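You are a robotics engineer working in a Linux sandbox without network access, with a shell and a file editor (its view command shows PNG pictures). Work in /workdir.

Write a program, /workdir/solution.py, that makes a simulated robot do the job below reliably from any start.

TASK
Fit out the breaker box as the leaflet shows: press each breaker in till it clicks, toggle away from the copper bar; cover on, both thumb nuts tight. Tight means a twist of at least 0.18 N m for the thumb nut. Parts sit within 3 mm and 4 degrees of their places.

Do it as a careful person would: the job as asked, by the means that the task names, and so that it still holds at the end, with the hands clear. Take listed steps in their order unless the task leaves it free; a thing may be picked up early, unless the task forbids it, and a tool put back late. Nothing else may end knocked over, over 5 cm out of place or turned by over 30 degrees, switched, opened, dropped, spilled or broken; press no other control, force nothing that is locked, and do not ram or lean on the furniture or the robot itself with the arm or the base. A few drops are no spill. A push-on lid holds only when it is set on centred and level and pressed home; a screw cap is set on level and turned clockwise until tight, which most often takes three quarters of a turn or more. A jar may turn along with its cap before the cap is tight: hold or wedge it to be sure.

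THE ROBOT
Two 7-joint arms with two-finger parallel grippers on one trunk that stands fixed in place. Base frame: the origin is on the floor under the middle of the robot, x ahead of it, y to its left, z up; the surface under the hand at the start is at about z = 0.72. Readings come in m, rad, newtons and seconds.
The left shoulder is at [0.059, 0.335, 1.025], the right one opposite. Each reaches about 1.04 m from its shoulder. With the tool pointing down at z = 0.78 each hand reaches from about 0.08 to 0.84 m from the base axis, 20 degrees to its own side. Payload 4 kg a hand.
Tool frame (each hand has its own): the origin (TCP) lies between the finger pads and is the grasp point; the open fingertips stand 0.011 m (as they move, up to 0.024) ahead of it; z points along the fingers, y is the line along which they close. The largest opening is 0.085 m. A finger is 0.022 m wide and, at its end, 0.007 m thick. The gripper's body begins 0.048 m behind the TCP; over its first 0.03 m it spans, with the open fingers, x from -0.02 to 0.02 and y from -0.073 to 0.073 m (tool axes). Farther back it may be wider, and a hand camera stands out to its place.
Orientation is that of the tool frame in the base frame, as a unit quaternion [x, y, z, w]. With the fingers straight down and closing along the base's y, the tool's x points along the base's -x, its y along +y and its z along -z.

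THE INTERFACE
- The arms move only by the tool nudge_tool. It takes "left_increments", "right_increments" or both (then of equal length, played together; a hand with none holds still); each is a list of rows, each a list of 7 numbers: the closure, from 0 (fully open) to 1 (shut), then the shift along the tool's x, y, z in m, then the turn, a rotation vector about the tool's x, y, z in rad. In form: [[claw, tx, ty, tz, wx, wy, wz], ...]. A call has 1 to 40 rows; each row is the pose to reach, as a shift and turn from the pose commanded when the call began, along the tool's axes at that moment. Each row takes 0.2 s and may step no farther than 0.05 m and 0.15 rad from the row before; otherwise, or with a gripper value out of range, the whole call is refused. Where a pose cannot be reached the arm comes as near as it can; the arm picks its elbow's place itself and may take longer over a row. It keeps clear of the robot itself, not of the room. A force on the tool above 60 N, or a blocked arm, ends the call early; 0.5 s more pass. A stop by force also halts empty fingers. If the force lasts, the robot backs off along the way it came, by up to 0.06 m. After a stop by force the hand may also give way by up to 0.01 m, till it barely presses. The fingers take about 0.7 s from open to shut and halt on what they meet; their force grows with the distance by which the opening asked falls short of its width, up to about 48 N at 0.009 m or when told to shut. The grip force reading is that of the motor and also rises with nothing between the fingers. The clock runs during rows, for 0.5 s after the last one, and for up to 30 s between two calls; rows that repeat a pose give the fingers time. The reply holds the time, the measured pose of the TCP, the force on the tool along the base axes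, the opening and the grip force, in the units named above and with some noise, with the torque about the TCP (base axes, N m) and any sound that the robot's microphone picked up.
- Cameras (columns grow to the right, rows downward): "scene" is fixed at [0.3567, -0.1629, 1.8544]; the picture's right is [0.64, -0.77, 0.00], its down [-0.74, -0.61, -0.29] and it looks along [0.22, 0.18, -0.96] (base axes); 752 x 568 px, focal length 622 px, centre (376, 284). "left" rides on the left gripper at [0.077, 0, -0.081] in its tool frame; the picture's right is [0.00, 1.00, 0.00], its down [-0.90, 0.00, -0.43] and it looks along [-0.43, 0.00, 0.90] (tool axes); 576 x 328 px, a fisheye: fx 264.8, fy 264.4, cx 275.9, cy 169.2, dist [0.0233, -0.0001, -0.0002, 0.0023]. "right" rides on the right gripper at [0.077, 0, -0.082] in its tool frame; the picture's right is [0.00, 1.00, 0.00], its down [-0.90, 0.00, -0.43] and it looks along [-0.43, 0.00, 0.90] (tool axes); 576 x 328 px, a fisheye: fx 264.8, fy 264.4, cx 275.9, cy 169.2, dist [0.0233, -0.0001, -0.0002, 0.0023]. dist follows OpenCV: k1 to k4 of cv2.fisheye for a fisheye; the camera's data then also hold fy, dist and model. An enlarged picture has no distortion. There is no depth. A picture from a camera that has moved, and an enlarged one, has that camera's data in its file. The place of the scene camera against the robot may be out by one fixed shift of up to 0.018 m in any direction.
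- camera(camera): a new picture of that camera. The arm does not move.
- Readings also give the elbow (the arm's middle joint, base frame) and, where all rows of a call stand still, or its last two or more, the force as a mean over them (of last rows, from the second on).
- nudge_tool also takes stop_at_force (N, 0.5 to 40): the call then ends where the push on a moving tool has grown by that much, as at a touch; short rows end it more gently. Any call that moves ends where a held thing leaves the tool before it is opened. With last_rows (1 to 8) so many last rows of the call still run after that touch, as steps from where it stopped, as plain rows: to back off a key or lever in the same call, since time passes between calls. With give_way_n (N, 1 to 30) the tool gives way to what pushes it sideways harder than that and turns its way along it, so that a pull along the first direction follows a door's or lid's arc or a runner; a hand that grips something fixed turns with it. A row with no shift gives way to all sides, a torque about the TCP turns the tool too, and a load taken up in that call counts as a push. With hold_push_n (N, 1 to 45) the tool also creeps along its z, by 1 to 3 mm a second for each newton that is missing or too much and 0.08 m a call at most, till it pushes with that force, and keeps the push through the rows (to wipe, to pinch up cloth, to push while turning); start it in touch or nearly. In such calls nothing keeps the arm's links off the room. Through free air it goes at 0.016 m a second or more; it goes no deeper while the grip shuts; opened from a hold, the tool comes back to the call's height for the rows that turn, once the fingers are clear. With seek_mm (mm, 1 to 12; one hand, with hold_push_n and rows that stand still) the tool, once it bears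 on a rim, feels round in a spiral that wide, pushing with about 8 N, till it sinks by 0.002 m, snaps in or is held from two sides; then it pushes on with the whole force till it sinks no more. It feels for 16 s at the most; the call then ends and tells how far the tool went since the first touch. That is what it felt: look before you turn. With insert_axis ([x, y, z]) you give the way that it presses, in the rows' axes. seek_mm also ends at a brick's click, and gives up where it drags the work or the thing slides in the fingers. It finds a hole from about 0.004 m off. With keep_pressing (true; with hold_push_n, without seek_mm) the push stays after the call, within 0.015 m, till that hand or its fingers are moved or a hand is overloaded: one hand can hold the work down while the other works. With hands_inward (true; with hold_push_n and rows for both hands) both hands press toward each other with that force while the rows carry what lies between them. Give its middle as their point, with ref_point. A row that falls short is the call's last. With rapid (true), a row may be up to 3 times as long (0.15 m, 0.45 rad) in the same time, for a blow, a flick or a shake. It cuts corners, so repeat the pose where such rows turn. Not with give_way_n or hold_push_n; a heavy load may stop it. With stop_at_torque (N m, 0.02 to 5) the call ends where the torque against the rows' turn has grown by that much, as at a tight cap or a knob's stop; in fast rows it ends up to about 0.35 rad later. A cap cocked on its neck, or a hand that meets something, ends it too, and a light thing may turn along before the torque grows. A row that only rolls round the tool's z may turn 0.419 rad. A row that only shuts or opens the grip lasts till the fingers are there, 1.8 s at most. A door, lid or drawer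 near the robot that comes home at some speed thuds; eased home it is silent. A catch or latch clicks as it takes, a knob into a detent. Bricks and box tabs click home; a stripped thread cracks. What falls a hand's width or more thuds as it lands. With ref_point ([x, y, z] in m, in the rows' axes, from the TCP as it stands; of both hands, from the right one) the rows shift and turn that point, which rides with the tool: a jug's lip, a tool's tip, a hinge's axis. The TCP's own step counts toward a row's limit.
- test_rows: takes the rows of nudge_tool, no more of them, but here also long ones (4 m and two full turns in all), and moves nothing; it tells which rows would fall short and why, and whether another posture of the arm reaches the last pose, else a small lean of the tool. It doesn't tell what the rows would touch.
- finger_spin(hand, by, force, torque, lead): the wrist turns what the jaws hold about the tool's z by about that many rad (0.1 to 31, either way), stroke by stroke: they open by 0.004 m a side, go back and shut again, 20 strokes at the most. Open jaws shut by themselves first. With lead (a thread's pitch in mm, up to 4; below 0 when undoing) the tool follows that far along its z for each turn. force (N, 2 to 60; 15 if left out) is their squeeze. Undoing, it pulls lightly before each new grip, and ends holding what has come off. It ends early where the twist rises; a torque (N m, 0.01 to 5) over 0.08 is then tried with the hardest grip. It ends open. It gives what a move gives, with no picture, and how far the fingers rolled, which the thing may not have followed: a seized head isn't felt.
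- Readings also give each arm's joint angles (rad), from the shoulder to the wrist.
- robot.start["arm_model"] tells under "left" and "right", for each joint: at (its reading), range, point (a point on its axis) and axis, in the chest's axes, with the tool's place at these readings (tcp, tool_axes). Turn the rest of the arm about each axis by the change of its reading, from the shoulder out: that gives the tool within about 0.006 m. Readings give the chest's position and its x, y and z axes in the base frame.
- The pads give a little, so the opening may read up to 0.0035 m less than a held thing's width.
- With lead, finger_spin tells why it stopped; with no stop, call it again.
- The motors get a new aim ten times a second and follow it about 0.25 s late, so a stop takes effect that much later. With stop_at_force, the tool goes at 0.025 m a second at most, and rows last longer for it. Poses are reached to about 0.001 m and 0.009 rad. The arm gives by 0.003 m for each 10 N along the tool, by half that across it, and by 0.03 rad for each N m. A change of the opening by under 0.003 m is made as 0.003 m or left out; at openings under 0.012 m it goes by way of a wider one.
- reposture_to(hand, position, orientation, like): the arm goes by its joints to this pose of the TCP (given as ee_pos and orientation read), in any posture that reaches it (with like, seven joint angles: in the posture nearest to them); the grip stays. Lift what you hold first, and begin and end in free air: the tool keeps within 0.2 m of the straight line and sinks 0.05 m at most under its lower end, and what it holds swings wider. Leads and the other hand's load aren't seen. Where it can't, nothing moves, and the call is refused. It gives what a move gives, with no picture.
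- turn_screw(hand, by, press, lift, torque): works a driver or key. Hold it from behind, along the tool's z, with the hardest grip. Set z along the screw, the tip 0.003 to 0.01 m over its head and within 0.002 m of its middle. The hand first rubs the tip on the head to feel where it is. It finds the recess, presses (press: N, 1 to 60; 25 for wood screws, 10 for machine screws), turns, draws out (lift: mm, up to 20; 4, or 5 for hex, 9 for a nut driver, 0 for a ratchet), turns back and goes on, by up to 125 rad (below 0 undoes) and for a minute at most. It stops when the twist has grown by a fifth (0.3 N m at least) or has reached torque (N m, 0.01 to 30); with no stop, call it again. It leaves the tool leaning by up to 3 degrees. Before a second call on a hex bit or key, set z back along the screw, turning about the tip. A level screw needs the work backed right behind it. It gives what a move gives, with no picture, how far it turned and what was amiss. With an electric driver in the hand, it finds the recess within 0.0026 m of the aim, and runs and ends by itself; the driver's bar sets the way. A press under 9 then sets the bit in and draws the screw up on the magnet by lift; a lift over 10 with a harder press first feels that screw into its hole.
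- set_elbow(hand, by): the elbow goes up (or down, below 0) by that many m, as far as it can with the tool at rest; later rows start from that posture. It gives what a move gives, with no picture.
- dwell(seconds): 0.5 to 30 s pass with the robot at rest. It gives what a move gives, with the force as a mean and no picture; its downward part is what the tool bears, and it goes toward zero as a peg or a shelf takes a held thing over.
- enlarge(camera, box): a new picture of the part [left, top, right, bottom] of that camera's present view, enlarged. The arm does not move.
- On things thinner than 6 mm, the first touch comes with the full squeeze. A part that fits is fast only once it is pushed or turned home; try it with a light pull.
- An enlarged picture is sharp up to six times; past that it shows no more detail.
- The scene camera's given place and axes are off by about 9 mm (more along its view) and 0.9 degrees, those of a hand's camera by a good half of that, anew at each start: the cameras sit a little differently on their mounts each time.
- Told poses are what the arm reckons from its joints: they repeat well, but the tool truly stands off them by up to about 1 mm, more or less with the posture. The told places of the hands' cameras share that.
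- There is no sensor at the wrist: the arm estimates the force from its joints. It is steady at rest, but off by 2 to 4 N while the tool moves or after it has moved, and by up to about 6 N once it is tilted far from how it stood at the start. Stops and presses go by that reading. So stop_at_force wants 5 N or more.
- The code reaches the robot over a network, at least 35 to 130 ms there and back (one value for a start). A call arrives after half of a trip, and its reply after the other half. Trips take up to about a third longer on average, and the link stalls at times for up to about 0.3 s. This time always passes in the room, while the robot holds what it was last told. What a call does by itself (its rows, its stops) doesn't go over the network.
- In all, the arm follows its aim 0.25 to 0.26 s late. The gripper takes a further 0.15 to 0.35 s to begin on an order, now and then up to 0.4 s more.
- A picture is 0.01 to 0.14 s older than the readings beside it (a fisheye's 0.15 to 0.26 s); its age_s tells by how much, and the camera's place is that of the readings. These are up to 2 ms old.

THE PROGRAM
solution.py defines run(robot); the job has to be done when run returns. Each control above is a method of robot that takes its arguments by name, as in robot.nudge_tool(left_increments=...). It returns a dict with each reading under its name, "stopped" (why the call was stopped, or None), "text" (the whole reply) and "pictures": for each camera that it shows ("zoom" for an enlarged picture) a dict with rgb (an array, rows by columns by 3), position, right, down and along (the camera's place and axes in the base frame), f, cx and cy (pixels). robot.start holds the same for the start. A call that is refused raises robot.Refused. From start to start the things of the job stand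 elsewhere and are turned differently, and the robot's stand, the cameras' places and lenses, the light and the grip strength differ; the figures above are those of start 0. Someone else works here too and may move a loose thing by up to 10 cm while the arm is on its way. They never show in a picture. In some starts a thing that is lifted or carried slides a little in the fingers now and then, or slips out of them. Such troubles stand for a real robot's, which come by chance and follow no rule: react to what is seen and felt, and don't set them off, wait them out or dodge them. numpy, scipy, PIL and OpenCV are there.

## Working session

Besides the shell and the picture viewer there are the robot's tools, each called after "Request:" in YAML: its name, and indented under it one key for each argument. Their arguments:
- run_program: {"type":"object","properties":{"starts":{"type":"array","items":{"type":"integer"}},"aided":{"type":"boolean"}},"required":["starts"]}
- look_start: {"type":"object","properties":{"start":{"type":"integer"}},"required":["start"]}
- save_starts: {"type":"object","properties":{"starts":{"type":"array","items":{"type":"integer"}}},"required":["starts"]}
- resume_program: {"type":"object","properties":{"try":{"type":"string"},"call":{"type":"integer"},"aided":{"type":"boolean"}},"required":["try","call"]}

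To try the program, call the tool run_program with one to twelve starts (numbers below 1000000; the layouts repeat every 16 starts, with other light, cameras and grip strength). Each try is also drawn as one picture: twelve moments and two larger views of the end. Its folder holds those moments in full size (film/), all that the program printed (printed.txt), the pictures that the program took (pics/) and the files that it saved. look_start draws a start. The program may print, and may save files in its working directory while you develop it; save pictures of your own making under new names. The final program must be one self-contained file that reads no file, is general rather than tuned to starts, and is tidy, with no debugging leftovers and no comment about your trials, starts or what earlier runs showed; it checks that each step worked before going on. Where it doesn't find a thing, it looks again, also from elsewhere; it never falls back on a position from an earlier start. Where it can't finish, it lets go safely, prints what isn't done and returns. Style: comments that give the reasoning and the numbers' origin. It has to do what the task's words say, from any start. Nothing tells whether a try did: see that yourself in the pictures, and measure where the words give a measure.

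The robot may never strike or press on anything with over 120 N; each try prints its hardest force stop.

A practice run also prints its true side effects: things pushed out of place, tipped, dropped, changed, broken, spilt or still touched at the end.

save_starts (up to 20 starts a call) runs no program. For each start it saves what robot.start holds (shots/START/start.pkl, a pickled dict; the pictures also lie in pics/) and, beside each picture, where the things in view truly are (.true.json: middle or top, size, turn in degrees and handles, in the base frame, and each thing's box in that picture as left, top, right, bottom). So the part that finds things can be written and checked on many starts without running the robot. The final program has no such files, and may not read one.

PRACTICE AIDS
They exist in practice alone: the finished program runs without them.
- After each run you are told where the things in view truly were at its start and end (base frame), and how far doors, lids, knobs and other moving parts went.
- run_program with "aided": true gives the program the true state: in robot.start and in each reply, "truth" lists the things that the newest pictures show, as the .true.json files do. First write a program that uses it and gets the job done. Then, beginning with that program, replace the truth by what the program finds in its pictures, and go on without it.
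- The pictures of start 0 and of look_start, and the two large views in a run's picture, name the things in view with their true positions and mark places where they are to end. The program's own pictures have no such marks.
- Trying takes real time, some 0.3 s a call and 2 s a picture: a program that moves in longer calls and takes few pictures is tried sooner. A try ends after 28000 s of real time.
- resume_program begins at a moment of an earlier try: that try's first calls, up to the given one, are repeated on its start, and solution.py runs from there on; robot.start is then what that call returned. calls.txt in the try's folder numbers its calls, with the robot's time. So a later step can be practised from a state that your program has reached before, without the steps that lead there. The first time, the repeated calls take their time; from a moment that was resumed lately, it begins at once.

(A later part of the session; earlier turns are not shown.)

```bash
cd /workdir && cat src/p6_job.py
```

```text
# ---------------------------------------------------------------------------- handling

class Handler(Bench):
    """Picks things up, turns them round by way of the table, and sets them down."""

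    def __init__(self, robot):
        super().__init__(robot)
        self.failed = {}                   # grasps that went wrong, by thing

    def free_spots(self, kind):
        """Spots on the bare table in front of the board, the nearest to the robot's middle first."""
        terrain = self.terrain()
        along, across = kind.shape.radius + 10 * MM, min(kind.shape.radius + 10 * MM, 85 * MM)
        around = block(np.linspace(-along, along, 25), np.linspace(-across, across, 15), (0,))
        frames = [self.board.pose @ shift(x, -0.255) for x in np.arange(-7, 8) * 0.06]
        return sorted((frame[:3, 3] for frame in frames
                       if terrain.heights[terrain.cells(apply(frame, around))].max() < self.table + 1 * MM),
                      key=lambda spot: abs(spot[1]))[:6:2]

    def resting_places(self, kind):
        """Poses at those spots: upright, or on one of its other faces, from which it can be stood up."""
        yaws = heading(self.board.pose) + np.arange(0, 360, 180 if kind is COVER_KIND else 45) * DEG
        rests = kind.rests[:3] if kind is NUT_KIND else kind.rests
        return np.array([shift(spot[0], spot[1], self.table) @ turn(z=yaw)
                         @ shift(*-apply(rest, kind.shape.middle)[:2]) @ rest
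                         for spot, rest, yaw in product(self.free_spots(kind), rests, yaws)]).reshape(-1, 4, 4)

    def fetch(self, kind, seat, lift):
        """Gets a part into a hand, held as it goes in, and that high over its seat in the box."""
        for _ in range(12):
            goal = self.box.pose @ seat
            plan = Plan(self.hands, self.terrain(), kind, goal, self.resting_places(kind))
            hand = self.pick_best(plan, kind)
            for _ in range(4):
                if hand is None or not self.held_right(hand, goal):
                    break
                self.travel(hand, shift(z=lift) @ goal @ inverse(hand.hold))
                self.aim(hand)
                before, goal = goal, self.box.pose @ seat
                if self.held_right(hand, goal) and gap(before, goal)[0] < 8 * MM:
                    return hand
            if hand:
                self.set_aside(hand, plan.places[1:], plan.value[1:])
        raise Trouble(f"the {kind.name} would not be held the right way")

    def pick_best(self, plan, kind):
        """Picks up the part of a kind that is easiest to get to the plan's goal, and gives the hand.

        Where there is no grasp for it, it is only worked free.
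        """
        things = [thing for thing in self.loose if thing.kind is kind]
        if not things:
            self.overlooked = 0
            raise Trouble(f"no {kind.name} is to be seen")
        # A grasp that leads nowhere is the last resort: the part is then put down as it hangs.
        onward = np.minimum(plan.onward, 25)
        # One that has fallen on the box or into it is in the way there, and goes first.
        thing = min(list(filter(self.is_over_box, things)) or things,
                    key=lambda thing: self.pick_costs(thing, GRASPS[kind], onward).min())
        means = [lambda: self.try_grasps(thing, GRASPS[kind], onward),
                 lambda: kind in ROW and self.try_grasps(thing, odd_grasps(kind.shape)),
                 lambda: self.drag_clear(plan, thing)]
        first = len(self.failed.get(thing, ())) // 2 % len(means)      # each means gets two tries in turn
        if not any(attempt() for attempt in means[first:] + means[:first]):
            self.make_room(thing)
        return next((hand for hand in self.hands if hand.load is thing), None)

    def is_over_box(self, thing):
        return np.all(np.abs(apply(inverse(self.box.pose), thing.middle)[:2]) < BOX.bounds[1, :2])

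    def pick_costs(self, thing, grasps, onward):
        """What each hand and grasp costs. Of the poses that look alike, the thing is given the best."""
        place, yaws = thing.pose, [0]
        if thing.kind is COVER_KIND:
            yaws = [np.pi * (place[:3, 0] @ self.box.pose[:3, 0] < 0)]
        if thing.kind is NUT_KIND:         # at its resting places, its x points up
            on_face = abs(place[2, 2]) > 0.98
            yaws = np.arange(12) * 30 * DEG if on_face else [np.arctan2(place[2, 1], place[2, 0])]
        places = np.array([place @ turn(z=yaw) for yaw in yaws])
        costs = cost_table(self.hands, grasps, self.terrain(thing), places) + np.expand_dims(onward, -1)
        best = costs.min(axis=(0, 1)).argmin()
        thing.pose, costs = places[best], self.doubted(costs[:, :, best])
        for hand, failed in self.failed.get(thing, ()):
            alike = [within(failed.tool, grasp.tool, 15 * MM, 25 * DEG) for grasp in grasps]
            costs[self.hands.index(hand), alike] += 3
        return costs

    def try_grasps(self, thing, grasps, onward=0):
        """Goes for a thing with the best of these grasps. Tells whether any is within reach."""
        costs = self.pick_costs(thing, grasps, onward)
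        h, g = np.unravel_index(costs.argmin(), costs.shape)
        if np.isfinite(costs[h, g]) and self.grip(self.hands[h], thing, grasps[g]):
            self.take_up(self.hands[h])
        return np.isfinite(costs[h, g])

    def drag_ways(self, plan, thing, terrain):
        """Ways to slide a thing to where it can be taken, as lists of shifts, the best first."""
        rays, ways = [turn(z=heading(self.box.pose) + angle)[:3, 0] for angle in np.arange(12) * 30 * DEG], []
        for ray, length in product(rays, (0.03, 0.06, 0.1, 0.15, 0.21)):
            # It may first have to come 2 cm off a wall.
            bent = [np.linspace(0, length, 7)[:, None] * ray + bend for bend in (0, *0.02 * np.array(rays[::3]))]
            rooms = [terrain.headroom([shift(*step) @ thing.pose for step in way], thing.shape.skin) for way in bent]
            crowding = [np.mean(room < -2 * MM) if room[0].min() > -2 * MM else np.inf for room in rooms]
            if np.isfinite(min(crowding)):
                ways.append((10 * min(crowding) + 10 * length, bent[np.argmin(crowding)]))
        rated = []
        for cost, way in ways:             # it swivels under the fingers by up to 40 degrees
            ends = np.array([moved(thing.pose, np.r_[way[-1], 0, 0, yaw * DEG], thing.shape.middle)
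                             for yaw in (0, 30, -30)])
            costs = cost_table(self.hands, GRASPS[thing.kind], terrain, ends) + plan.onward[:, :, None]
            costs = costs.min(axis=(0, 1))
            if np.isfinite(costs[0]):
                rated.append((self.doubted(cost + np.minimum(costs, 25).mean()), way))
        return [way for _, way in sorted(rated, key=lambda pair: pair[0])]

    def drag_clear(self, plan, thing):
        """Slides a thing out of a corner that the open fingers don't get into. Tells whether there is a way.

        The shut fingers press on its top, and may lean any way for that.
        """
        terrain, own = self.terrain(thing), Terrain([thing], self.table)
        centre = apply(thing.pose, thing.shape.skin).mean(axis=0)
        top, tools = np.r_[centre[:2], own.heights[own.cells(centre)]], []
        for lean, toward, yaw in product((10, 25, 40), *[np.arange(12) * 30 * DEG] * 2):
            tool = turn(z=toward) @ turn(y=lean * DEG) @ turn(z=yaw) @ FINGERS_DOWN
            tips = apply(tool, gripper_shape(0).corners)
            tools.append(shift(*top - tips[tips[:, 2] < tips[:, 2].min() + 1 * MM].mean(axis=0)) @ tool)
        for way in self.drag_ways(plan, thing, terrain)[:8] if top[2] > centre[2] else ():
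            costs = self.doubted(np.max([grasp_costs(self.hands, terrain, shift(*step) @ tools, hand_points(0))
                                         for step in (np.zeros(3), *way[::2])], axis=0))
            if np.isfinite(costs.min()):
                h, k = np.unravel_index(costs.argmin(), costs.shape)
                if self.come_over(self.hands[h], thing, tools[k], 0):
                    self.drag(self.hands[h], thing, tools[k], way)
                return True
        return False

    def drag(self, hand, thing, tool, way):
        """The pads cling better than the board: under 9 N from above, a breaker slides with 2."""
        hand.play([shift(z=15 * MM) @ tool @ ENTRY, shift(z=15 * MM) @ tool], stride=0.015)
        hand.feel(shift(z=-6 * MM) @ tool, 6, 9 * MM)
        if hand.is_at(tool, 5 * MM):
            press = dict(hold_push_n=9, insert_axis=(-tool[2, :3]).tolist())
            hand.play([hand.commanded], settle=5, **press)
            hand.play([shift(*step) @ hand.commanded for step in way], stride=0.008, **press)
        hand.commanded = hand.tool
        hand.play([hand.commanded @ ENTRY, HOVER @ hand.commanded @ ENTRY], stride=0.02)
        self.loose.remove(thing)
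        self.take_stock(thing.middle + (hand.tool - HOVER @ tool @ ENTRY)[:3, 3])

    def make_room(self, blocked):
        """Sets aside the nearest neighbour that can be taken, of those that come within 4 cm."""
        def distance(thing):
            return thing.shape.depths(apply(inverse(thing.pose) @ blocked.pose, blocked.shape.skin)).min()

        for thing in sorted(self.loose, key=distance):
            if thing is not blocked and distance(thing) < 0.04:
                places, grasps = self.resting_places(thing.kind), GRASPS[thing.kind]
                onward = cost_table(self.hands, grasps, self.terrain(), places).min(axis=2, initial=np.inf)
                if self.try_grasps(thing, grasps, onward):
                    for hand in self.hands:
                        if hand.load:
                            self.set_aside(hand, places, 0)
                    return
        self.loose.remove(blocked)         # it may not be what it seemed, and is looked for anew
        raise Trouble(f"no hand gets at the {blocked.kind.name}", blocked.middle)

    def come_over(self, hand, thing, tool, opening):
        """Brings a hand over a pose at a thing. Tells whether a last look shows that where the plan had it."""
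        planned, hand.opening = thing.pose, opening
        self.travel(hand, HOVER @ tool @ ENTRY)
        if not self.confirm(thing, [hand.look(thing.middle, thing.shape.radius + 25 * MM)]):
            # It may just show badly from there.
            if not self.confirm(thing, self.look_round(thing.middle, 0.25, thing.shape.radius + 40 * MM)):
                self.loose.remove(thing)
                self.take_stock(thing.middle)
                return False
            hand.opening = opening
            self.travel(hand, HOVER @ tool @ ENTRY)
        hand.commanded = hand.tool
        if thing.kind is NUT_KIND:         # any turn about its axis looks the same
            thing.pose = thing.pose @ turn(z=heading(inverse(thing.pose) @ planned))
        return within(planned, thing.pose, 5 * MM, 6 * DEG)

    def grip(self, hand, thing, grasp):
        """Shuts the fingers on a thing, unless it turns out to lie elsewhere."""
        failed = self.failed.setdefault(thing, [])
        failed.append((hand, grasp))       # till it has worked
        if not self.come_over(hand, thing, thing.pose @ grasp.tool, OPEN):
            failed.pop()
            return False
        tool, hand.opening = thing.pose @ grasp.tool, grasp.opening * MM
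        hand.play([shift(z=30 * MM) @ tool @ ENTRY], settle=3)
        if not hand.feel(tool @ ENTRY, 8)["stopped"]:
            hand.commanded = hand.tool     # so that what the arm has missed by so far is made up
            hand.feel(tool, 8)
        if not hand.is_at(tool):
            hand.play([tool @ ENTRY])
            raise Trouble(f"the fingers met something on their way to the {thing.kind.name}", thing.middle)
        width = hand.set_opening(0)
        if abs(width - grasp.width * MM) > 4 * MM:
            hand.set_opening(grasp.opening * MM)
            hand.play([tool @ ENTRY])
            raise Trouble(f"the grip on the {thing.kind.name} is {width / MM:.0f} mm wide", thing.middle)
        del self.failed[thing]
        self.loose.remove(thing)
        hand.load, hand.hold, hand.grasp = thing, inverse(grasp.tool), grasp
        return True

    def take_up(self, hand):
        """Lifts what has just been gripped. From under a tab of the box it first comes out the way that rubs least."""
        def rub(step):
            depth = -min(self.box.shape.depths(both + share * step).min() for share in (0.33, 0.67, 1))
            return max(depth, 0) + 0.03 * np.linalg.norm(step[:2])

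        thing, into_box = hand.load, inverse(self.box.pose)
        skin, height = apply(into_box @ thing.pose, thing.shape.skin), 35 * MM
        both = np.vstack([skin[::2], apply(into_box @ hand.commanded, gripper_shape(round(hand.grasp.width)).skin)])
        if self.is_over_box(thing):
            height = max(height, (STUD_TOP + 5) * MM - skin[:, 2].min())
        if UNDER_TABS.depths(skin).min() < 0:
            steps = [apply(turn(z=angle), (length, 0, rise)) * MM
                     for length, rise, angle in product((6, 12, 18, 26, 36), (2, 8, 16, 26), np.arange(12) * 30 * DEG)]
            steps = [step for step in steps if UNDER_TABS.depths(skin + step).min() > 0]
            step = min(steps, key=rub, default=np.zeros(3))
            self.mind_load(hand, hand.feel(shift(*self.box.pose[:3, :3] @ step) @ hand.commanded, 12))
            height -= step[2]
        self.lift(hand, height)
        self.check_hold(hand)

    def grasp_in_box(self, kind, place):
        """The handiest hand and grasp for a part that is in its place, where the fingers have room."""
        grasps = [grasp for grasp in GRASPS[kind] if grasp.final]
        tools = np.array([place @ grasp.tool for grasp in grasps])
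        costs = self.doubted(grasp_costs(self.hands, None, tools, None, free=True)
                             + [[np.dot((2, 0.2), gap(hand.tool, tool)) for tool in tools] for hand in self.hands])
        h, g = np.unravel_index(costs.argmin(), costs.shape)
        return self.hands[h], grasps[g]

    def lift(self, hand, height):
        """Goes straight up. What turns out to be caught is let go rather than torn at."""
        target = shift(z=height) @ hand.commanded
        self.mind_load(hand, hand.play([target], settle=1, stop_at_force=20))
        if hand.load and hand.tool[2, 3] < target[2, 3] - 8 * MM:
            thing = hand.load
            self.let_go(hand)
            raise Trouble(f"the {thing.kind.name} is caught on something", thing.middle)

    def check_hold(self, hand, view=None):
        """Measures how the held thing sits in the fingers; it may have slid or swung between the pads.

        Tells whether the picture showed that.
        """
        thing = hand.load
        view = view or hand.look(apply(hand.tool @ hand.hold, thing.shape.middle), thing.shape.radius + 20 * MM)
< truncated lines 258-285 >
...slide[2] < down * MM and abs(slide[4]) < lean * DEG
                and np.isfinite(hand.kinematics.solve([tool, HOVER @ tool], any_roll=True)[1]).all())

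    def set_aside(self, hand, places, values):
        """Sets the held thing down at the best of the places, and lets go."""
        thing, terrain, points = hand.load, self.terrain(), hand_points(hand.grasp.width, hand.grasp.opening)
        values = self.doubted(values + np.zeros(len(places)))
        for _ in range(4):
            hold = hand.hold
            costs = values + grasp_costs([hand], terrain, places @ inverse(hold), points)[0]
            if not np.isfinite(costs.min(initial=np.inf)):
                return self.put_down(hand)
            place = places[costs.argmin()]
            self.travel(hand, shift(z=25 * MM) @ place @ inverse(hold))
            self.check_hold(hand)
            if gap(hold, hand.hold)[1] < 3 * DEG:
                break
        hand.commanded = hand.tool
        height = self.lower(hand, shift(z=-1.5 * MM) @ place)
        self.let_go(hand)
        thing.pose = place
        self.loose.append(thing)
        if height > 10 * MM:
            raise Trouble(f"the {thing.kind.name} touched down too early", thing.middle)

    def put_down(self, hand):
        """Lowers whatever the fingers hold onto the table just as it hangs, and looks how it has come to lie.

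        It is turned about the upright by chance, so that other grasps come within reach.
        """
        thing, tilt = hand.load, pose(rotation=hand.tool[:3, :3])
        tools = [shift(spot[0], spot[1], self.table + 0.13) @ turn(z=yaw * 45 * DEG) @ tilt
                 for spot, yaw in product(self.free_spots(thing.kind), self.chance.permutation(8))]
        reached = [tool for tool in tools if np.isfinite(hand.kinematics.solve([tool, shift(z=-0.1) @ tool])[1]).all()]
        if reached:
            self.travel(hand, reached[0])
        room = self.terrain().headroom([hand.commanded], hand_points(hand.grasp.width, hand.grasp.opening))[0, 0]
        hand.feel(shift(z=2 * MM - room) @ hand.commanded, 6)
        where = hand.tool[:3, 3]
        self.let_go(hand)
        self.take_stock(where)

    def let_go(self, hand):
        hand.set_opening(hand.grasp.opening * MM)
        hand.load, hand.commanded = None, hand.tool
        entry = hand.commanded @ ENTRY
        hand.play([entry, entry, HOVER @ entry], stride=0.02)

    def free_hands(self):
        """Takes both hands up from the work, and sets down what they hold."""
        for hand in self.hands:
            hand.commanded = hand.tool
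            if hand.load and abs(hand.read("grip_width") / MM - hand.grasp.width) > 5:
                hand.grasp = Grasp((0, 0, 0), (0, 0, -1), (0, 1, 0), round(hand.read("grip_width") / MM), 0.0)
            if hand.tool[2, 3] < self.table + 0.19:
                self.lift(hand, self.table + 0.2 - hand.tool[2, 3])
            if hand.load and self.check_hold(hand):
                self.set_aside(hand, self.resting_places(hand.load.kind), 0)
            elif hand.load:
                self.put_down(hand)

    def aim(self, hand):
        """Measures the held part and the box in one picture, so that the arm's own errors drop out."""
        view = hand.look()
        hand.commanded = view.tool
        if not self.check_hold(hand, view):
            raise Trouble(f"the {hand.load.kind.name} does not sit in the fingers as it should")
        if not self.check_box([view]):
            raise Trouble("the box is not where it was", self.box.middle)

    def lower(self, hand, place, force=6):
        """Moves the held part to a pose till it touches, and tells how high over that it ended."""
        self.mind_load(hand, hand.feel(place @ inverse(hand.hold), force, 4.5 * MM))
        return hand.load.pose[2, 3] - place[2, 3]

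    @staticmethod
    def is_fast(hand):
        """Eases off, and tries the held part with a light pull.

        4 mm of the arm's give make 10 N at most, which leaves the box standing.
        """
        hand.play([hand.commanded], settle=7, hold_push_n=1)
        hand.commanded = start = hand.tool
        hand.play([shift(z=4 * MM) @ start], settle=3)
        rise = hand.tool[2, 3] - start[2, 3]
        if rise < 1.8 * MM:
            hand.play([start], settle=2)
        return rise < 1.8 * MM


# ---------------------------------------------------------------------------- the job

class Job(Handler):
    """The steps of the leaflet."""

    def __init__(self, robot):
        super().__init__(robot)
        self.steps = [("finding the box", self.find_box), ("finding the parts", self.take_stock),
                      *((f"the {kind.name} in place {k + 1}", partial(self.fit_breaker, kind, SEATS[k]))
                        for k, kind in enumerate(ROW)),
                      ("the cover", partial(self.put_cover_on, SEATS[-3])),
                      ("the left thumb nut", partial(self.fit_nut, len(KIT) - 2)),
                      ("the right thumb nut", partial(self.fit_nut, len(KIT) - 1))]

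    def insist(self, step):
        """Does a step; after trouble it frees the hands, looks again and starts over."""
        texts, where, self.doubt = [], None, 0
        while len(texts) < 14:
            try:
                if texts and self.board:
                    self.free_hands()
                    self.take_stock(where)
                step()
                return True
            except (Trouble, ValueError) as trouble:           # the latter: a fit with nothing to go by
                print(f"Trouble: {trouble}.")
                where, self.doubt = getattr(trouble, "where", None), texts.count(str(trouble))
                texts.append(str(trouble))
        return False

    def finish(self):
        """Lets go of everything and takes the hands away from the work."""
        for action in (self.free_hands, self.free_hands,
                       *(partial(self.move, hand, self.berth(hand)) for hand in self.hands)):
            try:
                action()
            except Trouble as trouble:
                print(f"Trouble: {trouble}.")

    def fit_breaker(self, kind, seat):
        hand = self.grip_in_slot(kind, seat) or self.bring_to_slot(kind, seat)
        for push in (14, 22, 30, 38, 45):  # a push fit takes up to 45 N
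            if not hand.clicked:
                hand.play([hand.commanded], settle=7, hold_push_n=push)
        if not hand.clicked:               # the arm gives 3 mm for 10 N, so this makes it 53 N
            hand.play([shift(z=-2.5 * MM) @ hand.commanded], settle=3)
        hand.play([hand.commanded], settle=9, hold_push_n=2)
        if not hand.clicked and not self.is_fast(hand):
            raise Trouble(f"the {kind.name} did not click in", self.box.middle)
        self.note(self.fitted + 1)
        self.let_go(hand)

    def grip_in_slot(self, kind, seat):
        """Grips a breaker that has dropped into its slot. It may have clicked, so it isn't lifted. Gives the hand."""
        for thing in list(self.loose):
            if thing.kind is kind and within(self.box.pose @ seat, thing.pose, 5 * MM, 4 * DEG):
                hand, grasp = self.grasp_in_box(kind, thing.pose)
                hand.clicked = False
                if not self.grip(hand, thing, grasp):
                    raise Trouble(f"the {kind.name} is not in its slot after all", thing.middle)
                return hand

    def bring_to_slot(self, kind, seat):
        """Fetches a breaker and lowers it onto its clip. Gives the hand."""
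        hand = self.fetch(kind, seat, 85 * MM)
        hand.clicked = False
        # It comes down 2.5 mm clear of its neighbour, to just over the 5.5 mm high dividers.
        clear = shift(2.5 * MM * bool(self.fitted))
        if self.lower(hand, self.box.pose @ seat @ clear @ shift(z=16 * MM), 8) > 3 * MM:
            raise Trouble(f"the {kind.name} met something over its slot", self.box.middle)
        for aside in (0, 1.2, -1.2):
            self.aim(hand)
            goal = self.box.pose @ seat @ shift(aside * MM)
            if not self.held_right(hand, goal):
                raise Trouble(f"the {kind.name} has slid in the fingers")
            self.lower(hand, shift(z=10 * MM) @ goal, 10)
            # In its slot it meets the clip 2 mm over its seat; on a divider it stands 7 mm over.
            if self.lower(hand, shift(z=-1 * MM) @ goal) < 5 * MM:
                return hand
            self.lower(hand, shift(z=16 * MM) @ goal @ clear, 20)
        raise Trouble(f"the {kind.name} does not go down into its slot", self.box.middle)

    def put_cover_on(self, seat):
        self.check_box(self.look_at(self.box.middle, 0.28))
        hand = self.fetch(COVER_KIND, seat, 32 * MM)
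        # Its holes leave the studs 1.5 mm all round. On a stud or a breaker it stands 11 mm high.
        for x, y in ((0, 0), (0, 1.5), (0, -1.5), (1.5, 0), (-1.5, 0)):
            self.lower(hand, self.box.pose @ seat @ shift(x * MM, y * MM, 16 * MM), 10)
            if self.lower(hand, self.box.pose @ seat @ shift(x * MM, y * MM, -1.5 * MM)) < 4.5 * MM:
                break
            self.lower(hand, self.box.pose @ seat @ shift(z=25 * MM), 20)
            self.aim(hand)
        else:
            raise Trouble("the cover does not go down over the studs", self.box.middle)
        cover = hand.load
        self.let_go(hand)
        self.loose.append(cover)
        for look in (lambda: [hand.look()], lambda: self.look_round(self.box.middle, 0.28)):
            views = look()
            self.check_box(views)
            if self.confirm(cover, views) and within(self.box.pose @ seat, cover.pose, 4 * MM, 1.5 * DEG):
                self.loose.remove(cover)
                return self.note(self.fitted + 1)
        raise Trouble("the cover does not lie flat on the box", self.box.middle)

    def fit_nut(self, number):
        seat = SEATS[number]
        if self.fitted == number:
            self.start_nut(seat)
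            self.note(self.fitted + 1)
        self.tighten(self.find_on_stud(seat))
        if (inverse(self.box.pose @ seat) @ self.find_on_stud(seat))[2, 3] > 2.5 * MM:
            raise Trouble("the thumb nut is not down on the cover")

    def start_nut(self, seat):
        """Sets a nut on a stud and turns it till the thread has taken it."""
        top = seat @ shift(z=(STUD_TOP - NUT_SEAT) * MM)
        for nut in self.loose:             # one that was lost on the stud may be fast on it
            place = inverse(self.box.pose @ top) @ nut.pose
            if nut.kind is NUT_KIND and np.linalg.norm(place[:2, 3]) < 3 * MM and place[2, 2] > 0.98:
                return self.loose.remove(nut)
        hand = self.fetch(NUT_KIND, top, 25 * MM)
        back = self.wind_back(hand, top)
        # The thread takes a nut that is up to 2.5 mm off the stud's axis.
        for x, y in ((0, 0), (2, 0), (-2, 0), (0, 2), (0, -2)):
            self.lower(hand, self.box.pose @ top @ shift(z=18 * MM) @ back, 20)
            self.aim(hand)
            goal = self.box.pose @ top @ shift(x * MM, y * MM) @ back
            if not self.held_right(hand, goal):
                raise Trouble("the thumb nut has slid in the fingers")
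            self.lower(hand, shift(z=5 * MM) @ goal, 10)
            self.lower(hand, shift(z=-6 * MM) @ goal)
            hand.play([hand.commanded], settle=5, hold_push_n=6)
            nut = hand.commanded @ hand.hold
            turning = [nut @ turn(z=-angle) @ inverse(hand.hold) for angle in np.linspace(0, 2, 16)]
            self.mind_load(hand, hand.play(turning, hold_push_n=6))
            if self.is_fast(hand):
                return self.let_go(hand)
            self.lift(hand, 12 * MM)
        raise Trouble("the thumb nut does not take the thread", hand.load.middle)

    def wind_back(self, hand, top):
        """Turns the held nut over its stud till the last joint has 2 rad to go clockwise. Gives that turn.

        Where there is a choice, the camera is brought to the outer side, from which it sees the box.
        """
        def stance(yaw):
            return self.box.pose @ top @ shift(z=25 * MM) @ turn(z=yaw) @ inverse(hand.hold)

        roll = hand.kinematics.sense * hand.read("joint angles")[6]
        yaws = roll - np.linspace(0.4 - JOINT_HIGH[6], JOINT_HIGH[6] - 2.3, 13)
        outward = self.box.pose[:3, :3] @ unit(top[:3, 3])
        yaw = max(yaws, key=lambda yaw: stance(yaw)[:3, 0] @ outward - 0.1 * abs(yaw))
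        self.mind_load(hand, hand.play([stance(angle) for angle in np.linspace(0, yaw, 8)], settle=1))
        return turn(z=yaw)

    def find_on_stud(self, seat):
        """The pose of a nut that was put on its stud, as seen from two sides."""
        views = self.look_round(apply(self.box.pose @ seat, NUT.middle), 0.2, 0.12)
        self.check_box(views)
        value, place = max((merit(NUT_KIND, self.box.pose @ seat @ shift(z=height * MM), views, ON_STUD, FINE, ())
                            for height in (0, THREAD / 2, THREAD)), key=lambda pair: pair[0])
        if value > SURE:
            return place
        if self.doubt:                     # not there at a second look either
            self.note(self.fitted - 1)
        raise Trouble("the thumb nut is not on its stud", place[:3, 3])

    def tighten(self, nut):
        """Runs the nut at a pose down its thread, and tightens it."""
        hand, grasp = self.grasp_in_box(NUT_KIND, nut)
        hand.grasp, hand.opening = grasp, grasp.opening * MM
        # With the tips 9 mm over the hub's end, the fingers turn over the breakers' noses.
        tool = nut @ shift(z=1.5 * MM) @ grasp.tool
        self.travel(hand, shift(z=35 * MM) @ tool)
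        view = hand.look(apply(nut, NUT.middle), 40 * MM)
        value, seen = merit(NUT_KIND, nut, [view], FLAT, FINE, ())
        hand.commanded, tool = view.tool, shift(*(seen - nut)[:2, 3]) @ tool
        if value > SURE:
            hand.play([shift(z=20 * MM) @ tool], settle=2)
            hand.commanded = hand.tool
            hand.feel(tool, 8)
        if not hand.is_at(tool):
            raise Trouble("the fingers do not get round the thumb nut")
        # 0.18 N m are asked for. The wrist's reckoning is good to 0.1, and the pads slip from 0.5.
        for _ in range(6):
            reply = hand.call("finger_spin", hand=hand.name, by=31, lead=1.0, torque=0.3)
            tight = "torque" in (reply["stopped"] or "") and reply["fingers rolled"] < 1.5
            if tight:
                hand.call("finger_spin", hand=hand.name, by=1.5, lead=1.0, torque=0.4)
                break
        hand.commanded, hand.opening = hand.tool, hand.read("grip_width")
        self.let_go(hand)
        if not tight:
            raise Trouble("the thumb nut does not get tight")


def run(robot):
    job = Job(robot)
    while job.steps and job.insist(job.steps[0][1]):
        job.steps.pop(0)
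    job.finish()
    print("Not done: " + ", ".join(name for name, _ in job.steps) if job.steps else "Done.")
```

```bash
cd /workdir && cat tools/brief.sh tools/ev.sh; grep -n "finger_spin\|Trouble\|tight" runs/040_start64/log.txt | cut -c1-260 | tail -40; ls runs/040_start64
```

```text
#!/bin/bash
# brief.sh RUN [pattern] : the main events of a run
grep -E "${2:-PICK|TROUBLE|STOCK |UNWIND|FAST|ON STUD|Error|PUT_DOWN|DRAG|MAKE_ROOM|END}" /workdir/runs/$1/log.txt | grep -v TAKE_STOCK | cut -c1-${3:-150} | sed 's/  */ /g'
#!/bin/bash
# ev.sh run from to : the event log between two robot times
grep -v " pic \|SNAP\|hold_push_n" /workdir/runs/$1/log.txt | awk -v a=$2 -v b=$3 '$1>=a && $1<=b' | sed -e 's/the force on the tool changed by as much as w.*/TOUCH/' -e "s/{'stop_at_force': \([0-9]*\)}/sf\1/" -e 's/nudge_ //' -e 's/  */ /g' -e 's/ground-fault breaker/GF/; s/ breaker//' -e 's/(\(left\|right\) hand)://' | cut -c1-${4:-150}
498:  986.2 #474 pic 113 r tighten g
542: 1253.1 #517 pic 122 r tighten g
550: 1407.7 TROUBLE in tighten ('the thumb nut does not get tight',) False
559: 1414.8 #533 pic 125 r tighten g
calls.txt
film
film.png
log.pkl
log.txt
pics
printed.txt
snaps.pkl
solution.py
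```

```bash
cd /workdir && cat dev/hooks.py; cat src/p0_head.py
```

```text
# ======== development hooks (not part of the final program)
import pickle, time, sys, traceback
np.set_printoptions(precision=1, suppress=True, linewidth=200)
_LOG, _TXT = [], open('log.txt', 'w')
_S = {'job': None, 'rd': {}}
def _say(*a):
    print(f"{_S['rd'].get('time_s', 0):7.1f}", *a, file=_TXT, flush=True)
def _v(T): 
    v = to_vector(T); return np.r_[v[:3] * 1e3, v[3:] / DEG]
_call = Hand.call
def _call2(self, control, **kw):
    _S['rd'] = self.readings
    r = _call(self, control, **kw)
    _S['n'] = _S.get('n', 0) + 1
    q = np.array(self.read('joint angles'))
    if np.any(q < JOINT_LOW - 0.2) or np.any(q > JOINT_HIGH + 0.2) or q[1] < 0.1: _say(f"#{_S['n']} POSTURE", self.name, q.round(2).tolist(), self.tool[:3, 3] * 1e3)
    if _S['n'] > _S.get('limit', 1300): raise SystemError('too long')
    if control == 'enlarge':
        job = _S['job']; pic = dict(r['pictures']['zoom'])
        pic['jpg'] = cv2.imencode('.png', pic.pop('rgb'))[1]
        who = [f.name for f in traceback.extract_stack()[-6:-1]]
        _LOG.append(dict(pic=pic, hand=self.name, lens=self.lens, mount=self.mount, balance=self.balance, width=self.read('grip_width'), who=who, n=_S['n'],
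                         hold=self.hold, load=self.load and self.load.kind.name, truth=r.get('truth'), widths=[k.slots for k in ROW[:job.fitted]], extra=(job.fitted > 7, [-1, 1][:max(job.fitted - 8, 0)]),
                         things=[(_name(t), t.pose) for t in job.things()]))
        _say(f"#{_S['n']} pic {len(_LOG)-1}", self.name[0], who[-2], who[-3])
    else:
        opts = {k: v for k, v in kw.items() if 'increments' not in k and k not in ('hand', 'position', 'orientation', 'like')}
        if opts or r.get('stopped') or r.get('heard') or control != 'nudge_tool':
            extra = {k: r[k] for k in ('heard', 'fingers rolled', 'strokes') if k in r}
            _say(f"#{_S['n']}", control[:6], self.name[0], opts, 'p', self.tool[:3, 3] * 1e3, 'F', np.array(self.read('wrist_force')), 'w', round(self.read('grip_width') * 1e3, 1), extra or '', (r.get('stopped') or '').replace('the force on the tool changed by as much as was asked','TOUCH').replace('stopped in ','').split(';')[0])
    return r
Hand.call = _call2
def _wrap(cls, name, before=None, after=None):
    f = getattr(cls, name)
    def g(self, *a, **k):
        s = before(self, *a, **k) if before else None
        try: r = f(self, *a, **k)
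        except Trouble as t:
            if not getattr(t, 'said', 0): _say('TROUBLE in', name, t.args, t.where is not None and t.where * 1e3); t.said = 1
            raise
        if after: after(self, s, r, *a, **k)
        return r
    setattr(cls, name, g)
_merit = merit
def merit(*a, **k):
    r = _merit(*a, **k); _S.setdefault('m', []).append(round(float(r[0]), 2)); return r
_fit = fit
def fit(*a, **k):
    r = _fit(*a, **k); _S.setdefault('f', []).append(round(float(r[1]), 2)); _S['last'] = r[0]; return r
def _clr(): _S['m'] = []; _S['f'] = []
def _tilt(T): return round(float(np.degrees(np.arccos(np.clip(T[2, 2], -1, 1)))))
_wrap(Job, 'grip', lambda s, h, t, g: _say('PICK', h.name, t.kind.name, t.middle * 1e3, 'tilt', _tilt(t.pose), 'width', g.width, 'final', g.final, 'ODD' * (g not in GRASPS[t.kind]), 'fwd', g.tool[:3, 2], 'tooltilt', 180 - _tilt(t.pose @ g.tool)))
_wrap(Job, 'confirm', lambda s, t, v: (_clr(), t.pose)[1], lambda s, p, r, t, v: _say(' confirm', t.kind.name, r, _S['m'][0], len(_S['m']), _S['m'][-2:], _v(inverse(p) @ t.pose)))
_wrap(Job, 'check_hold', lambda s, h, v=None: _clr(), lambda s, p, r, h, v=None: _say(' hold', r, _S['f'][0], max(_S['f']), len(_S['f']), _v(h.hold @ h.grasp.tool)))
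_wrap(Job, 'find_on_stud', lambda s, *a: _clr(), lambda s, p, r, seat: _say(' ON STUD', _S['m'], _v(inverse(s.box.pose @ seat) @ r)))
_isf = Job.is_fast
def _isf2(hand):
    r = _isf(hand); _say(' FAST', r); return r
Job.is_fast = staticmethod(_isf2)
_wrap(Job, 'check_box', lambda s, v: (_clr(), s.box.pose)[1], lambda s, p, r, v: _say(' box', r, _S['f'][0] if _S['f'] else 0, max(_S['f'], default=0), len(_S['f']), _v(inverse(p) @ s.box.pose)[[0, 1, 2, 5]]))
_wrap(Job, 'tune_camera', lambda s, h: _clr(), lambda s, p, r, h: _say('TUNE', h.name, _v(h.mount), _S['f'][-3:], s.box.pose[:3, 3] * 1e3, round(heading(s.box.pose) / DEG, 2), h.balance * 100))
_wrap(Job, 'find_fixtures', lambda s, v: _clr(), lambda s, p, r, v: _say('FIXTURES', _S['f'][:6], len(_S['f']), [_v(inverse(s.box.pose) @ t.pose)[[0, 1, 5]] for t in s.fixed[1:]]))
_wrap(Job, 'update', None, lambda s, p, r, v, **k: _say('STOCK', k or '', [(t.kind.name[:3], (t.middle * 1e3).round().astype(int).tolist(), _tilt(t.pose)) for t in s.loose], 'missing', [k.name for k in set(KIT) if s.missing(k)]))
_wrap(Job, 'unwind', lambda s, h: _say('UNWIND', h.name, h.tool[:3, 3] * 1e3, h.read('joint angles')))
_wrap(Job, 'lower', None, lambda s, p, r, h, place, *a, **k: _say(' lower ->', round(r * 1e3, 1), 'in box', _v(inverse(s.box.pose) @ h.load.pose)))
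_wrap(Job, 'drag', lambda s, h, t, tool, way: _say('DRAG', h.name, t.kind.name, t.middle * 1e3, way[0] * 1e3, way[-1] * 1e3, 'tooltilt', 180 - _tilt(tool), round(time.process_time(), 1)))
_wrap(Job, 'wind_back', None, lambda s, p, r, h, top: _say('WIND', h.name, round(heading(r) / DEG), h.read('joint angles'), h.tool[:2, 0] * 100))
for _n in ('set_aside', 'fit_breaker', 'put_cover_on', 'start_nut', 'tighten', 'make_room', 'take_stock', 'free_hands', 'put_down'):
    _wrap(Job, _n, lambda s, *a, _n=_n, **k: _say(_n.upper(), round(time.process_time(), 1)))
[_wrap(Job, _n) for _n in ('move', 'aim', 'lift', 'mind_load')]
_KINDS = {k.name: k for k in (DOUBLE, GROUND_FAULT, SINGLE, NUT_KIND, COVER_KIND, BOX_KIND)}
def _name(t): return t.kind.name if t.kind else {BOARD: 'board', LEAFLET: 'leaflet', WALL: 'wall'}[t.shape]
def _snap(job, tag=''):
    st = dict(table=job.table, left=len(job.steps), wanted=[k.name for k in KIT[job.fitted:]], n=_S['n'],
              fixed=[(_name(t), t.pose) for t in job.fixed], loose=[(_name(t), t.pose) for t in job.loose], readings=dict(job.hands[0].readings),
              hands=[dict(mount=h.mount, balance=h.balance, commanded=h.commanded, opening=h.opening, hold=h.hold, load=h.load and (h.load.kind.name, GRASPS[h.load.kind].index(h.grasp))) for h in job.hands])
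    st['readings'].pop('truth', None)
    _S.setdefault('snaps', {})[_S['n']] = st
    _say('SNAP', _S['n'], tag)
def _restore(robot, run, n):
    D = pickle.load(open(f'/workdir/runs/{run}/snaps.pkl', 'rb')); st = D[n]
    class R:
        start = D['start']
        def __getattr__(s, k): return getattr(robot, k)
    job = Job(R()); job.table = st['table']
    job.steps = job.steps[-st.get('left', len(st['wanted'])):]; st['fixed'] = st['fixed'][:3]
    mk = lambda n, p: Thing(_KINDS.get(n), p, {'board': BOARD, 'leaflet': LEAFLET}.get(n))
    job.fixed, job.loose = [mk(*a) for a in st['fixed']], [mk(*a) for a in st['loose']]
    job.box, job.board = job.fixed[:2]; job.fixed.append(Thing(None, job.board.pose, WALL)); job.note(10 - len(st['wanted'])); job.hands[0].readings.update(st['readings']); _S['n'] = n; _S['start'] = D['start']
    for h, d in zip(job.hands, st['hands']):
        ld = d.pop('load'); h.__dict__.update(d)
        if ld: h.load = Thing(_KINDS[ld[0]], h.tool @ h.hold); h.grasp = GRASPS[h.load.kind][ld[1]]
    return job
[_wrap(Job, _n, lambda s, *a: _snap(s, s.steps[0][0])) for _n in ('fit_breaker', 'put_cover_on', 'fit_nut')]
def _go_on(robot, run, n):
    job = _restore(robot, run, n)
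    while job.steps and job.insist(job.steps[0][1]): job.steps.pop(0)
    job.finish(); print('left', len(job.steps))
_wrap(Job, 'fetch', None, lambda s, p, r, *a: _snap(s, 'fetched'))
_init = Job.__init__
def _init2(self, robot): _S['job'] = self; _S['start'] = robot.start; _init(self, robot)
Job.__init__ = _init2
_run = run
def run(robot):
    try: globals().get('_test', _run)(robot)
    except Exception: _say(traceback.format_exc()); raise
    finally:
        _say('END cpu', time.process_time()); pickle.dump(_LOG, open('log.pkl', 'wb')); pickle.dump({**_S.get('snaps', {}), 'start': _S.get('start')}, open('snaps.pkl', 'wb'))
"""Fit out the breaker box: seven breakers, the cover and two thumb nuts.

Every thing is a small solid model whose edges are fitted to the hand cameras' pictures.
A breaker has to go in upright, held by its nose, as its neighbours leave no room at its
sides. One that lies is therefore first stood up on the bare table and then taken again.

Poses are 4 x 4 matrices in the base frame. Lengths are in m, those of the models in mm.
"""
from contextlib import suppress
from functools import cached_property, lru_cache, partial
from itertools import product

import cv2
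import numpy as np
from scipy.spatial import ConvexHull
from scipy.spatial.transform import Rotation

MM = 0.001
DEG = np.pi / 180


class Trouble(Exception):
    """A step did not work. The text says what was seen or felt, and where is the place to look."""

    def __init__(self, text, where=None):
        super().__init__(text)
        self.where = where


# ---------------------------------------------------------------------------- poses

def pose(position=(0, 0, 0), rotation=None):
    result = np.eye(4)
    result[:3, 3] = position
    if rotation is not None:
        result[:3, :3] = rotation
    return result


def shift(x=0.0, y=0.0, z=0.0):
    return pose((x, y, z))


def turn(x=0.0, y=0.0, z=0.0):
    return pose(rotation=Rotation.from_rotvec([x, y, z]).as_matrix())


def from_vector(vector):
    """The pose of a shift (three numbers) and a rotation vector (three more)."""
    return pose(vector[:3], Rotation.from_rotvec(vector[3:6]).as_matrix())


def to_vector(transform):
    return np.r_[transform[:3, 3], Rotation.from_matrix(transform[:3, :3]).as_rotvec()]


def inverse(transform):
    return np.linalg.inv(transform)


def apply(transform, points):
    return np.asarray(points) @ transform[:3, :3].T + transform[:3, 3]


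def gap(a, b):
    """Distance and angle between two poses."""
    vector = to_vector(inverse(a) @ b)
    return np.linalg.norm(vector[:3]), np.linalg.norm(vector[3:])


def within(a, b, distance, angle):
    return np.all(np.less(gap(a, b), (distance, angle)))


def heading(transform):
    """Direction of a pose's x axis, seen from above."""
    return np.arctan2(transform[1, 0], transform[0, 0])


def levelled(transform):
    return pose(transform[:3, 3]) @ turn(z=heading(transform))


def unit(vectors):
    return vectors / np.maximum(np.linalg.norm(vectors, axis=-1, keepdims=True), 1e-12)


def swing(a, b):
    """Rotation vector of the shortest turn from direction a to direction b."""
    axis = np.cross(a, b)
    return unit(axis) * np.arctan2(np.linalg.norm(axis), np.dot(a, b))


FINGERS_DOWN = turn(y=np.pi)
```

```bash
cd /workdir && sed -n 535,575p runs/040_start64/log.txt | cut -c1-260; echo; grep -n "finger " runs/040_start6[0-3]/log.txt | cut -c1-240 | head -30
```

```text
 1240.3 #507 nudge_ r {'hold_push_n': 1} p [ 595.3 -200.3  837.5] F [0.2 0.7 0.5] w 26.8  
 1242.9  FAST True
 1248.4 #513 pic 120 r look_at look_round
 1250.9 #515 pic 121 r look_at look_round
 1250.9  box True 0.9 0.9 5 [0.3 0.2 0.  0.1]
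 1250.9  ON STUD [1.0, 1.0, 1.0] [-1.  -0.4  7.5  0.  -0.  -0. ]
 1250.9 TIGHTEN 116.8
 1253.1 #517 pic 122 r tighten g
 1256.1 #519 nudge_ r {'stop_at_force': 8} p [ 596.2 -199.8  839.6] F [-0.5 -0.2  1.2] w 40.1  
 1320.5 #520 finger r {'by': 31, 'lead': 1.0, 'torque': 0.3} p [ 595.4 -199.7  840. ] F [-0.4  0.1 -0.4] w 40.5 {'fingers rolled': 16.755, 'strokes': 6} 
 1380.5 #521 finger r {'by': 31, 'lead': 1.0, 'torque': 0.3} p [ 595.1 -199.4  840.1] F [ 0.5 -0.7 -1.4] w 40.1 {'fingers rolled': 12.566, 'strokes': 5} 
 1397.7 #522 finger r {'by': 31, 'lead': 1.0, 'torque': 0.3} p [ 597.4 -197.6  844.3] F [ 0.1 -0.3  0.4] w 0.0 {'fingers rolled': 0.0, 'strokes': 0} the grip shut on nothing
 1399.8 #523 finger r {'by': 31, 'lead': 1.0, 'torque': 0.3} p [ 597.4 -197.6  844.3] F [ 0.1 -0.3  0.3] w 0.0 {'fingers rolled': 0.0, 'strokes': 0} the jaws are shut, and hold nothing
 1401.9 #524 finger r {'by': 31, 'lead': 1.0, 'torque': 0.3} p [ 597.4 -197.6  844.3] F [ 0.2 -0.4  0.2] w 0.0 {'fingers rolled': 0.0, 'strokes': 0} the jaws are shut, and hold nothing
 1404.0 #525 finger r {'by': 31, 'lead': 1.0, 'torque': 0.3} p [ 597.4 -197.6  844.3] F [ 0.2 -0.2  0.3] w 0.0 {'fingers rolled': 0.0, 'strokes': 0} the jaws are shut, and hold nothing
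 1407.7 TROUBLE in tighten ('the thumb nut does not get tight',) False
 1407.7 FREE_HANDS 117.0
 1407.7 TAKE_STOCK 117.0
 1407.7 SNAP 527 the right thumb nut
 1410.0 #529 pic 123 r look_at look_round
 1412.5 #531 pic 124 r look_at look_round
 1412.5  box True 0.82 0.82 5 [-0.2 -0.1 -0.  -0.4]
 1412.5  ON STUD [1.0, 1.0, 1.0] [-0.6  0.1  1.8 -0.  -0.  -0. ]
 1412.5 TIGHTEN 117.6
 1414.8 #533 pic 125 r tighten g
 1417.7 #535 nudge_ r {'stop_at_force': 8} p [ 595.7 -199.1  834.9] F [ 0.4 -0.3  1. ] w 40.1  
 1459.4 #536 finger r {'by': 31, 'lead': 1.0, 'torque': 0.3} p [ 595.3 -199.5  835.2] F [-0.1 -0.3 -0.5] w 39.1 {'fingers rolled': 6.545, 'strokes': 5} the twist at the wrist rose to the torque asked for
 1488.0 #537 finger r {'by': 31, 'lead': 1.0, 'torque': 0.3} p [ 595.  -199.4  835.3] F [ 1.  -0.4 -0.2] w 39.1 {'fingers rolled': 2.985, 'strokes': 4} the twist at the wrist rose to the torque asked for
 1515.6 #538 finger r {'by': 31, 'lead': 1.0, 'torque': 0.3} p [ 595.5 -199.4  835.1] F [-0.9  0.2 -0.3] w 39.1 {'fingers rolled': 2.967, 'strokes': 4} the twist at the wrist rose to the torque asked for
 1527.3 #539 finger r {'by': 31, 'lead': 1.0, 'torque': 0.3} p [ 595.2 -199.3  835.2] F [-0.9 -0.5 -0.4] w 39.1 {'fingers rolled': 0.0, 'strokes': 2} the twist at the wrist rose to the torque asked for
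 1544.1 #540 finger r {'by': 1.5, 'lead': 1.0, 'torque': 0.4} p [ 595.7 -199.4  834.9] F [ 0.3 -0.6 -1.1] w 39.1 {'fingers rolled': 1.501, 'strokes': 3} 
 1549.1 #544 pic 126 r look_at look_round
 1552.4 #546 pic 127 r look_at look_round
 1552.4  box True 0.85 0.85 5 [-0.3 -0.4 -0.   0.2]
 1552.4  ON STUD [0.98, 0.98, 0.98] [-0.7  0.3  1.1 -0.   0.  -0. ]
 1552.4 FREE_HANDS 118.6
 1552.4 FREE_HANDS 118.6
 1562.3 END cpu 118.638696773

runs/040_start60/log.txt:545: 1116.7 #491 finger r {'by': 31, 'lead': 1.0, 'torque': 0.3} p [595.5  59.  838.8] F [ 0.1  1.4 -1.3] w 40.5 {'fingers rolled': 13.788, 'strokes': 5} 
runs/040_start60/log.txt:546: 1176.9 #492 finger r {'by': 31, 'lead': 1.0, 'torque': 0.3} p [595.9  59.4 837.6] F [ 0.7  1.1 -0.5] w 40.5 {'fingers rolled': 12.566, 'strokes': 5} 
runs/040_start60/log.txt:547: 1240.2 #493 finger r {'by': 31, 'lead': 1.0, 'torque': 0.3} p [596.1  59.2 835.9] F [ 0.2 -0.4 -0.4] w 40.1 {'fingers rolled': 9.652, 'strokes': 6} the twist at the wrist rose to the torque asked for
runs/040_start60/log.txt:548: 1252.3 #494 finger r {'by': 31, 'lead': 1.0, 'torque': 0.3} p [596.1  59.2 836. ] F [0.6 0.7 0.3] w 39.1 {'fingers rolled': 0.017, 'strokes': 2} the twist at the wrist rose to the torque asked for
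runs/040_start60/log.txt:549: 1264.2 #495 finger r {'by': 1.5, 'lead': 1.0, 'torque': 0.4} p [596.   59.1 836. ] F [0.2 0.  0.4] w 39.1 {'fingers rolled': 0.017, 'strokes': 2} the twist at the wrist rose to the torque asked for
runs/040_start60/log.txt:608: 1424.8 #547 finger r {'by': 31, 'lead': 1.0, 'torque': 0.3} p [ 596.2 -198.7  837.2] F [0.3 0.9 0.1] w 40.5 {'fingers rolled': 14.137, 'strokes': 6} 
runs/040_start60/log.txt:609: 1484.5 #548 finger r {'by': 31, 'lead': 1.0, 'torque': 0.3} p [ 596.  -198.9  835.7] F [ 0.1 -0.4 -1.1] w 39.1 {'fingers rolled': 12.566, 'strokes': 5} 
runs/040_start60/log.txt:610: 1538.4 #549 finger r {'by': 31, 'lead': 1.0, 'torque': 0.3} p [ 596.  -198.7  834. ] F [ 0.   0.7 -0.8] w 39.1 {'fingers rolled': 8.744, 'strokes': 5} the twist at the wrist rose to the torque asked for
runs/040_start60/log.txt:611: 1550.3 #550 finger r {'by': 31, 'lead': 1.0, 'torque': 0.3} p [ 596.1 -198.5  834.2] F [-0.3 -1.  -0.8] w 39.1 {'fingers rolled': 0.017, 'strokes': 2} the twist at the wrist rose to the torque asked for
runs/040_start60/log.txt:612: 1562.2 #551 finger r {'by': 1.5, 'lead': 1.0, 'torque': 0.4} p [ 596.1 -198.5  834.1] F [-0.6  0.  -0.5] w 39.1 {'fingers rolled': 0.017, 'strokes': 2} the twist at the wrist rose to the torque asked for
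runs/040_start61/log.txt:468:  997.0 #453 finger r {'by': 31, 'lead': 1.0, 'torque': 0.3} p [595.6  59.3 838.1] F [-0.4  0.5  0.7] w 40.4 {'fingers rolled': 14.312, 'strokes': 6} 
runs/040_start61/log.txt:469: 1069.6 #454 finger r {'by': 31, 'lead': 1.0, 'torque': 0.3} p [596.4  60.2 835.8] F [-0.5 -0.2  2.7] w 39.3 {'fingers rolled': 15.708, 'strokes': 6} 
runs/040_start61/log.txt:470: 1109.4 #455 finger r {'by': 31, 'lead': 1.0, 'torque': 0.3} p [595.9  59.6 835.3] F [-1.   1.3  3.8] w 39.3 {'fingers rolled': 5.62, 'strokes': 4} the twist at the wrist rose to the torque asked for
runs/040_start61/log.txt:471: 1121.1 #456 finger r {'by': 31, 'lead': 1.0, 'torque': 0.3} p [596.2  59.2 835.4] F [2.1 0.7 2.3] w 39.3 {'fingers rolled': 0.017, 'strokes': 2} the twist at the wrist rose to the torque asked for
runs/040_start61/log.txt:472: 1133.3 #457 finger r {'by': 1.5, 'lead': 1.0, 'torque': 0.4} p [595.8  59.9 835.3] F [ 0.4 -0.9  0.3] w 39.3 {'fingers rolled': 0.017, 'strokes': 2} the twist at the wrist rose to the torque asked for
runs/040_start61/log.txt:556: 1382.5 #538 finger r {'by': 31, 'lead': 1.0, 'torque': 0.3} p [ 596.3 -198.8  837.4] F [0.3 0.2 1. ] w 39.3 {'fingers rolled': 14.137, 'strokes': 6} 
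runs/040_start61/log.txt:557: 1442.0 #539 finger r {'by': 31, 'lead': 1.0, 'torque': 0.3} p [ 596.3 -198.6  834.5] F [-0.7  0.1  1.8] w 39.3 {'fingers rolled': 12.566, 'strokes': 5} 
runs/040_start61/log.txt:558: 1495.5 #540 finger r {'by': 31, 'lead': 1.0, 'torque': 0.3} p [ 595.9 -198.3  833. ] F [-1.4 -0.2  1.2] w 39.3 {'fingers rolled': 8.762, 'strokes': 5} the twist at the wrist rose to the torque asked for
runs/040_start61/log.txt:559: 1507.0 #541 finger r {'by': 31, 'lead': 1.0, 'torque': 0.3} p [ 595.8 -198.2  833.1] F [-0.1 -1.4  1.7] w 39.3 {'fingers rolled': 0.017, 'strokes': 2} the twist at the wrist rose to the torque asked for
runs/040_start61/log.txt:560: 1518.8 #542 finger r {'by': 1.5, 'lead': 1.0, 'torque': 0.4} p [ 595.9 -198.4  833.2] F [ 0.1 -0.5  0.7] w 39.3 {'fingers rolled': 0.017, 'strokes': 2} the twist at the wrist rose to the torque asked for
runs/040_start62/log.txt:429:  872.4 #407 finger l {'by': 31, 'lead': 1.0, 'torque': 0.3} p [595.  109.4 838. ] F [-0.5 -1.6 -0.1] w 40.3 {'fingers rolled': 14.661, 'strokes': 6} 
runs/040_start62/log.txt:430:  932.4 #408 finger l {'by': 31, 'lead': 1.0, 'torque': 0.3} p [595.7 109.5 837.1] F [-1.6 -1.8  0.1] w 40.3 {'fingers rolled': 12.566, 'strokes': 5} 
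runs/040_start62/log.txt:431:  985.4 #409 finger l {'by': 31, 'lead': 1.0, 'torque': 0.3} p [595.  109.1 836.6] F [-1.  -1.3 -0.4] w 39.3 {'fingers rolled': 8.744, 'strokes': 5} the twist at the wrist rose to the torque asked for
runs/040_start62/log.txt:432:  997.5 #410 finger l {'by': 31, 'lead': 1.0, 'torque': 0.3} p [594.8 108.8 836.7] F [-0.2 -1.3  0.2] w 39.3 {'fingers rolled': 0.017, 'strokes': 2} the twist at the wrist rose to the torque asked for
runs/040_start62/log.txt:433: 1009.9 #411 finger l {'by': 1.5, 'lead': 1.0, 'torque': 0.4} p [595.  109.1 836.9] F [-1.1 -1.4  1.8] w 39.3 {'fingers rolled': 0.017, 'strokes': 2} the twist at the wrist rose to the torque asked for
runs/040_start62/log.txt:488: 1179.3 #468 finger r {'by': 31, 'lead': 1.0, 'torque': 0.3} p [ 595.4 -148.2  837. ] F [ 0.6 -0.1  0.6] w 40.3 {'fingers rolled': 13.963, 'strokes': 5} 
runs/040_start62/log.txt:489: 1239.4 #469 finger r {'by': 31, 'lead': 1.0, 'torque': 0.3} p [ 594.7 -148.6  834.4] F [0.3 0.5 1.6] w 39.3 {'fingers rolled': 12.566, 'strokes': 5} 
runs/040_start62/log.txt:490: 1293.3 #470 finger r {'by': 31, 'lead': 1.0, 'torque': 0.3} p [ 595.  -149.6  833.7] F [-0.2  0.4  1.3] w 39.3 {'fingers rolled': 8.762, 'strokes': 5} the twist at the wrist rose to the torque asked for
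runs/040_start62/log.txt:491: 1305.0 #471 finger r {'by': 31, 'lead': 1.0, 'torque': 0.3} p [ 594.7 -149.9  833.6] F [0.3 0.2 1.1] w 39.3 {'fingers rolled': 0.017, 'strokes': 2} the twist at the wrist rose to the torque asked for
runs/040_start62/log.txt:492: 1317.1 #472 finger r {'by': 1.5, 'lead': 1.0, 'torque': 0.4} p [ 594.9 -149.3  833.6] F [-0.4  0.6  1.7] w 39.3 {'fingers rolled': 0.017, 'strokes': 2} the twist at the wrist rose to the torque asked for
```

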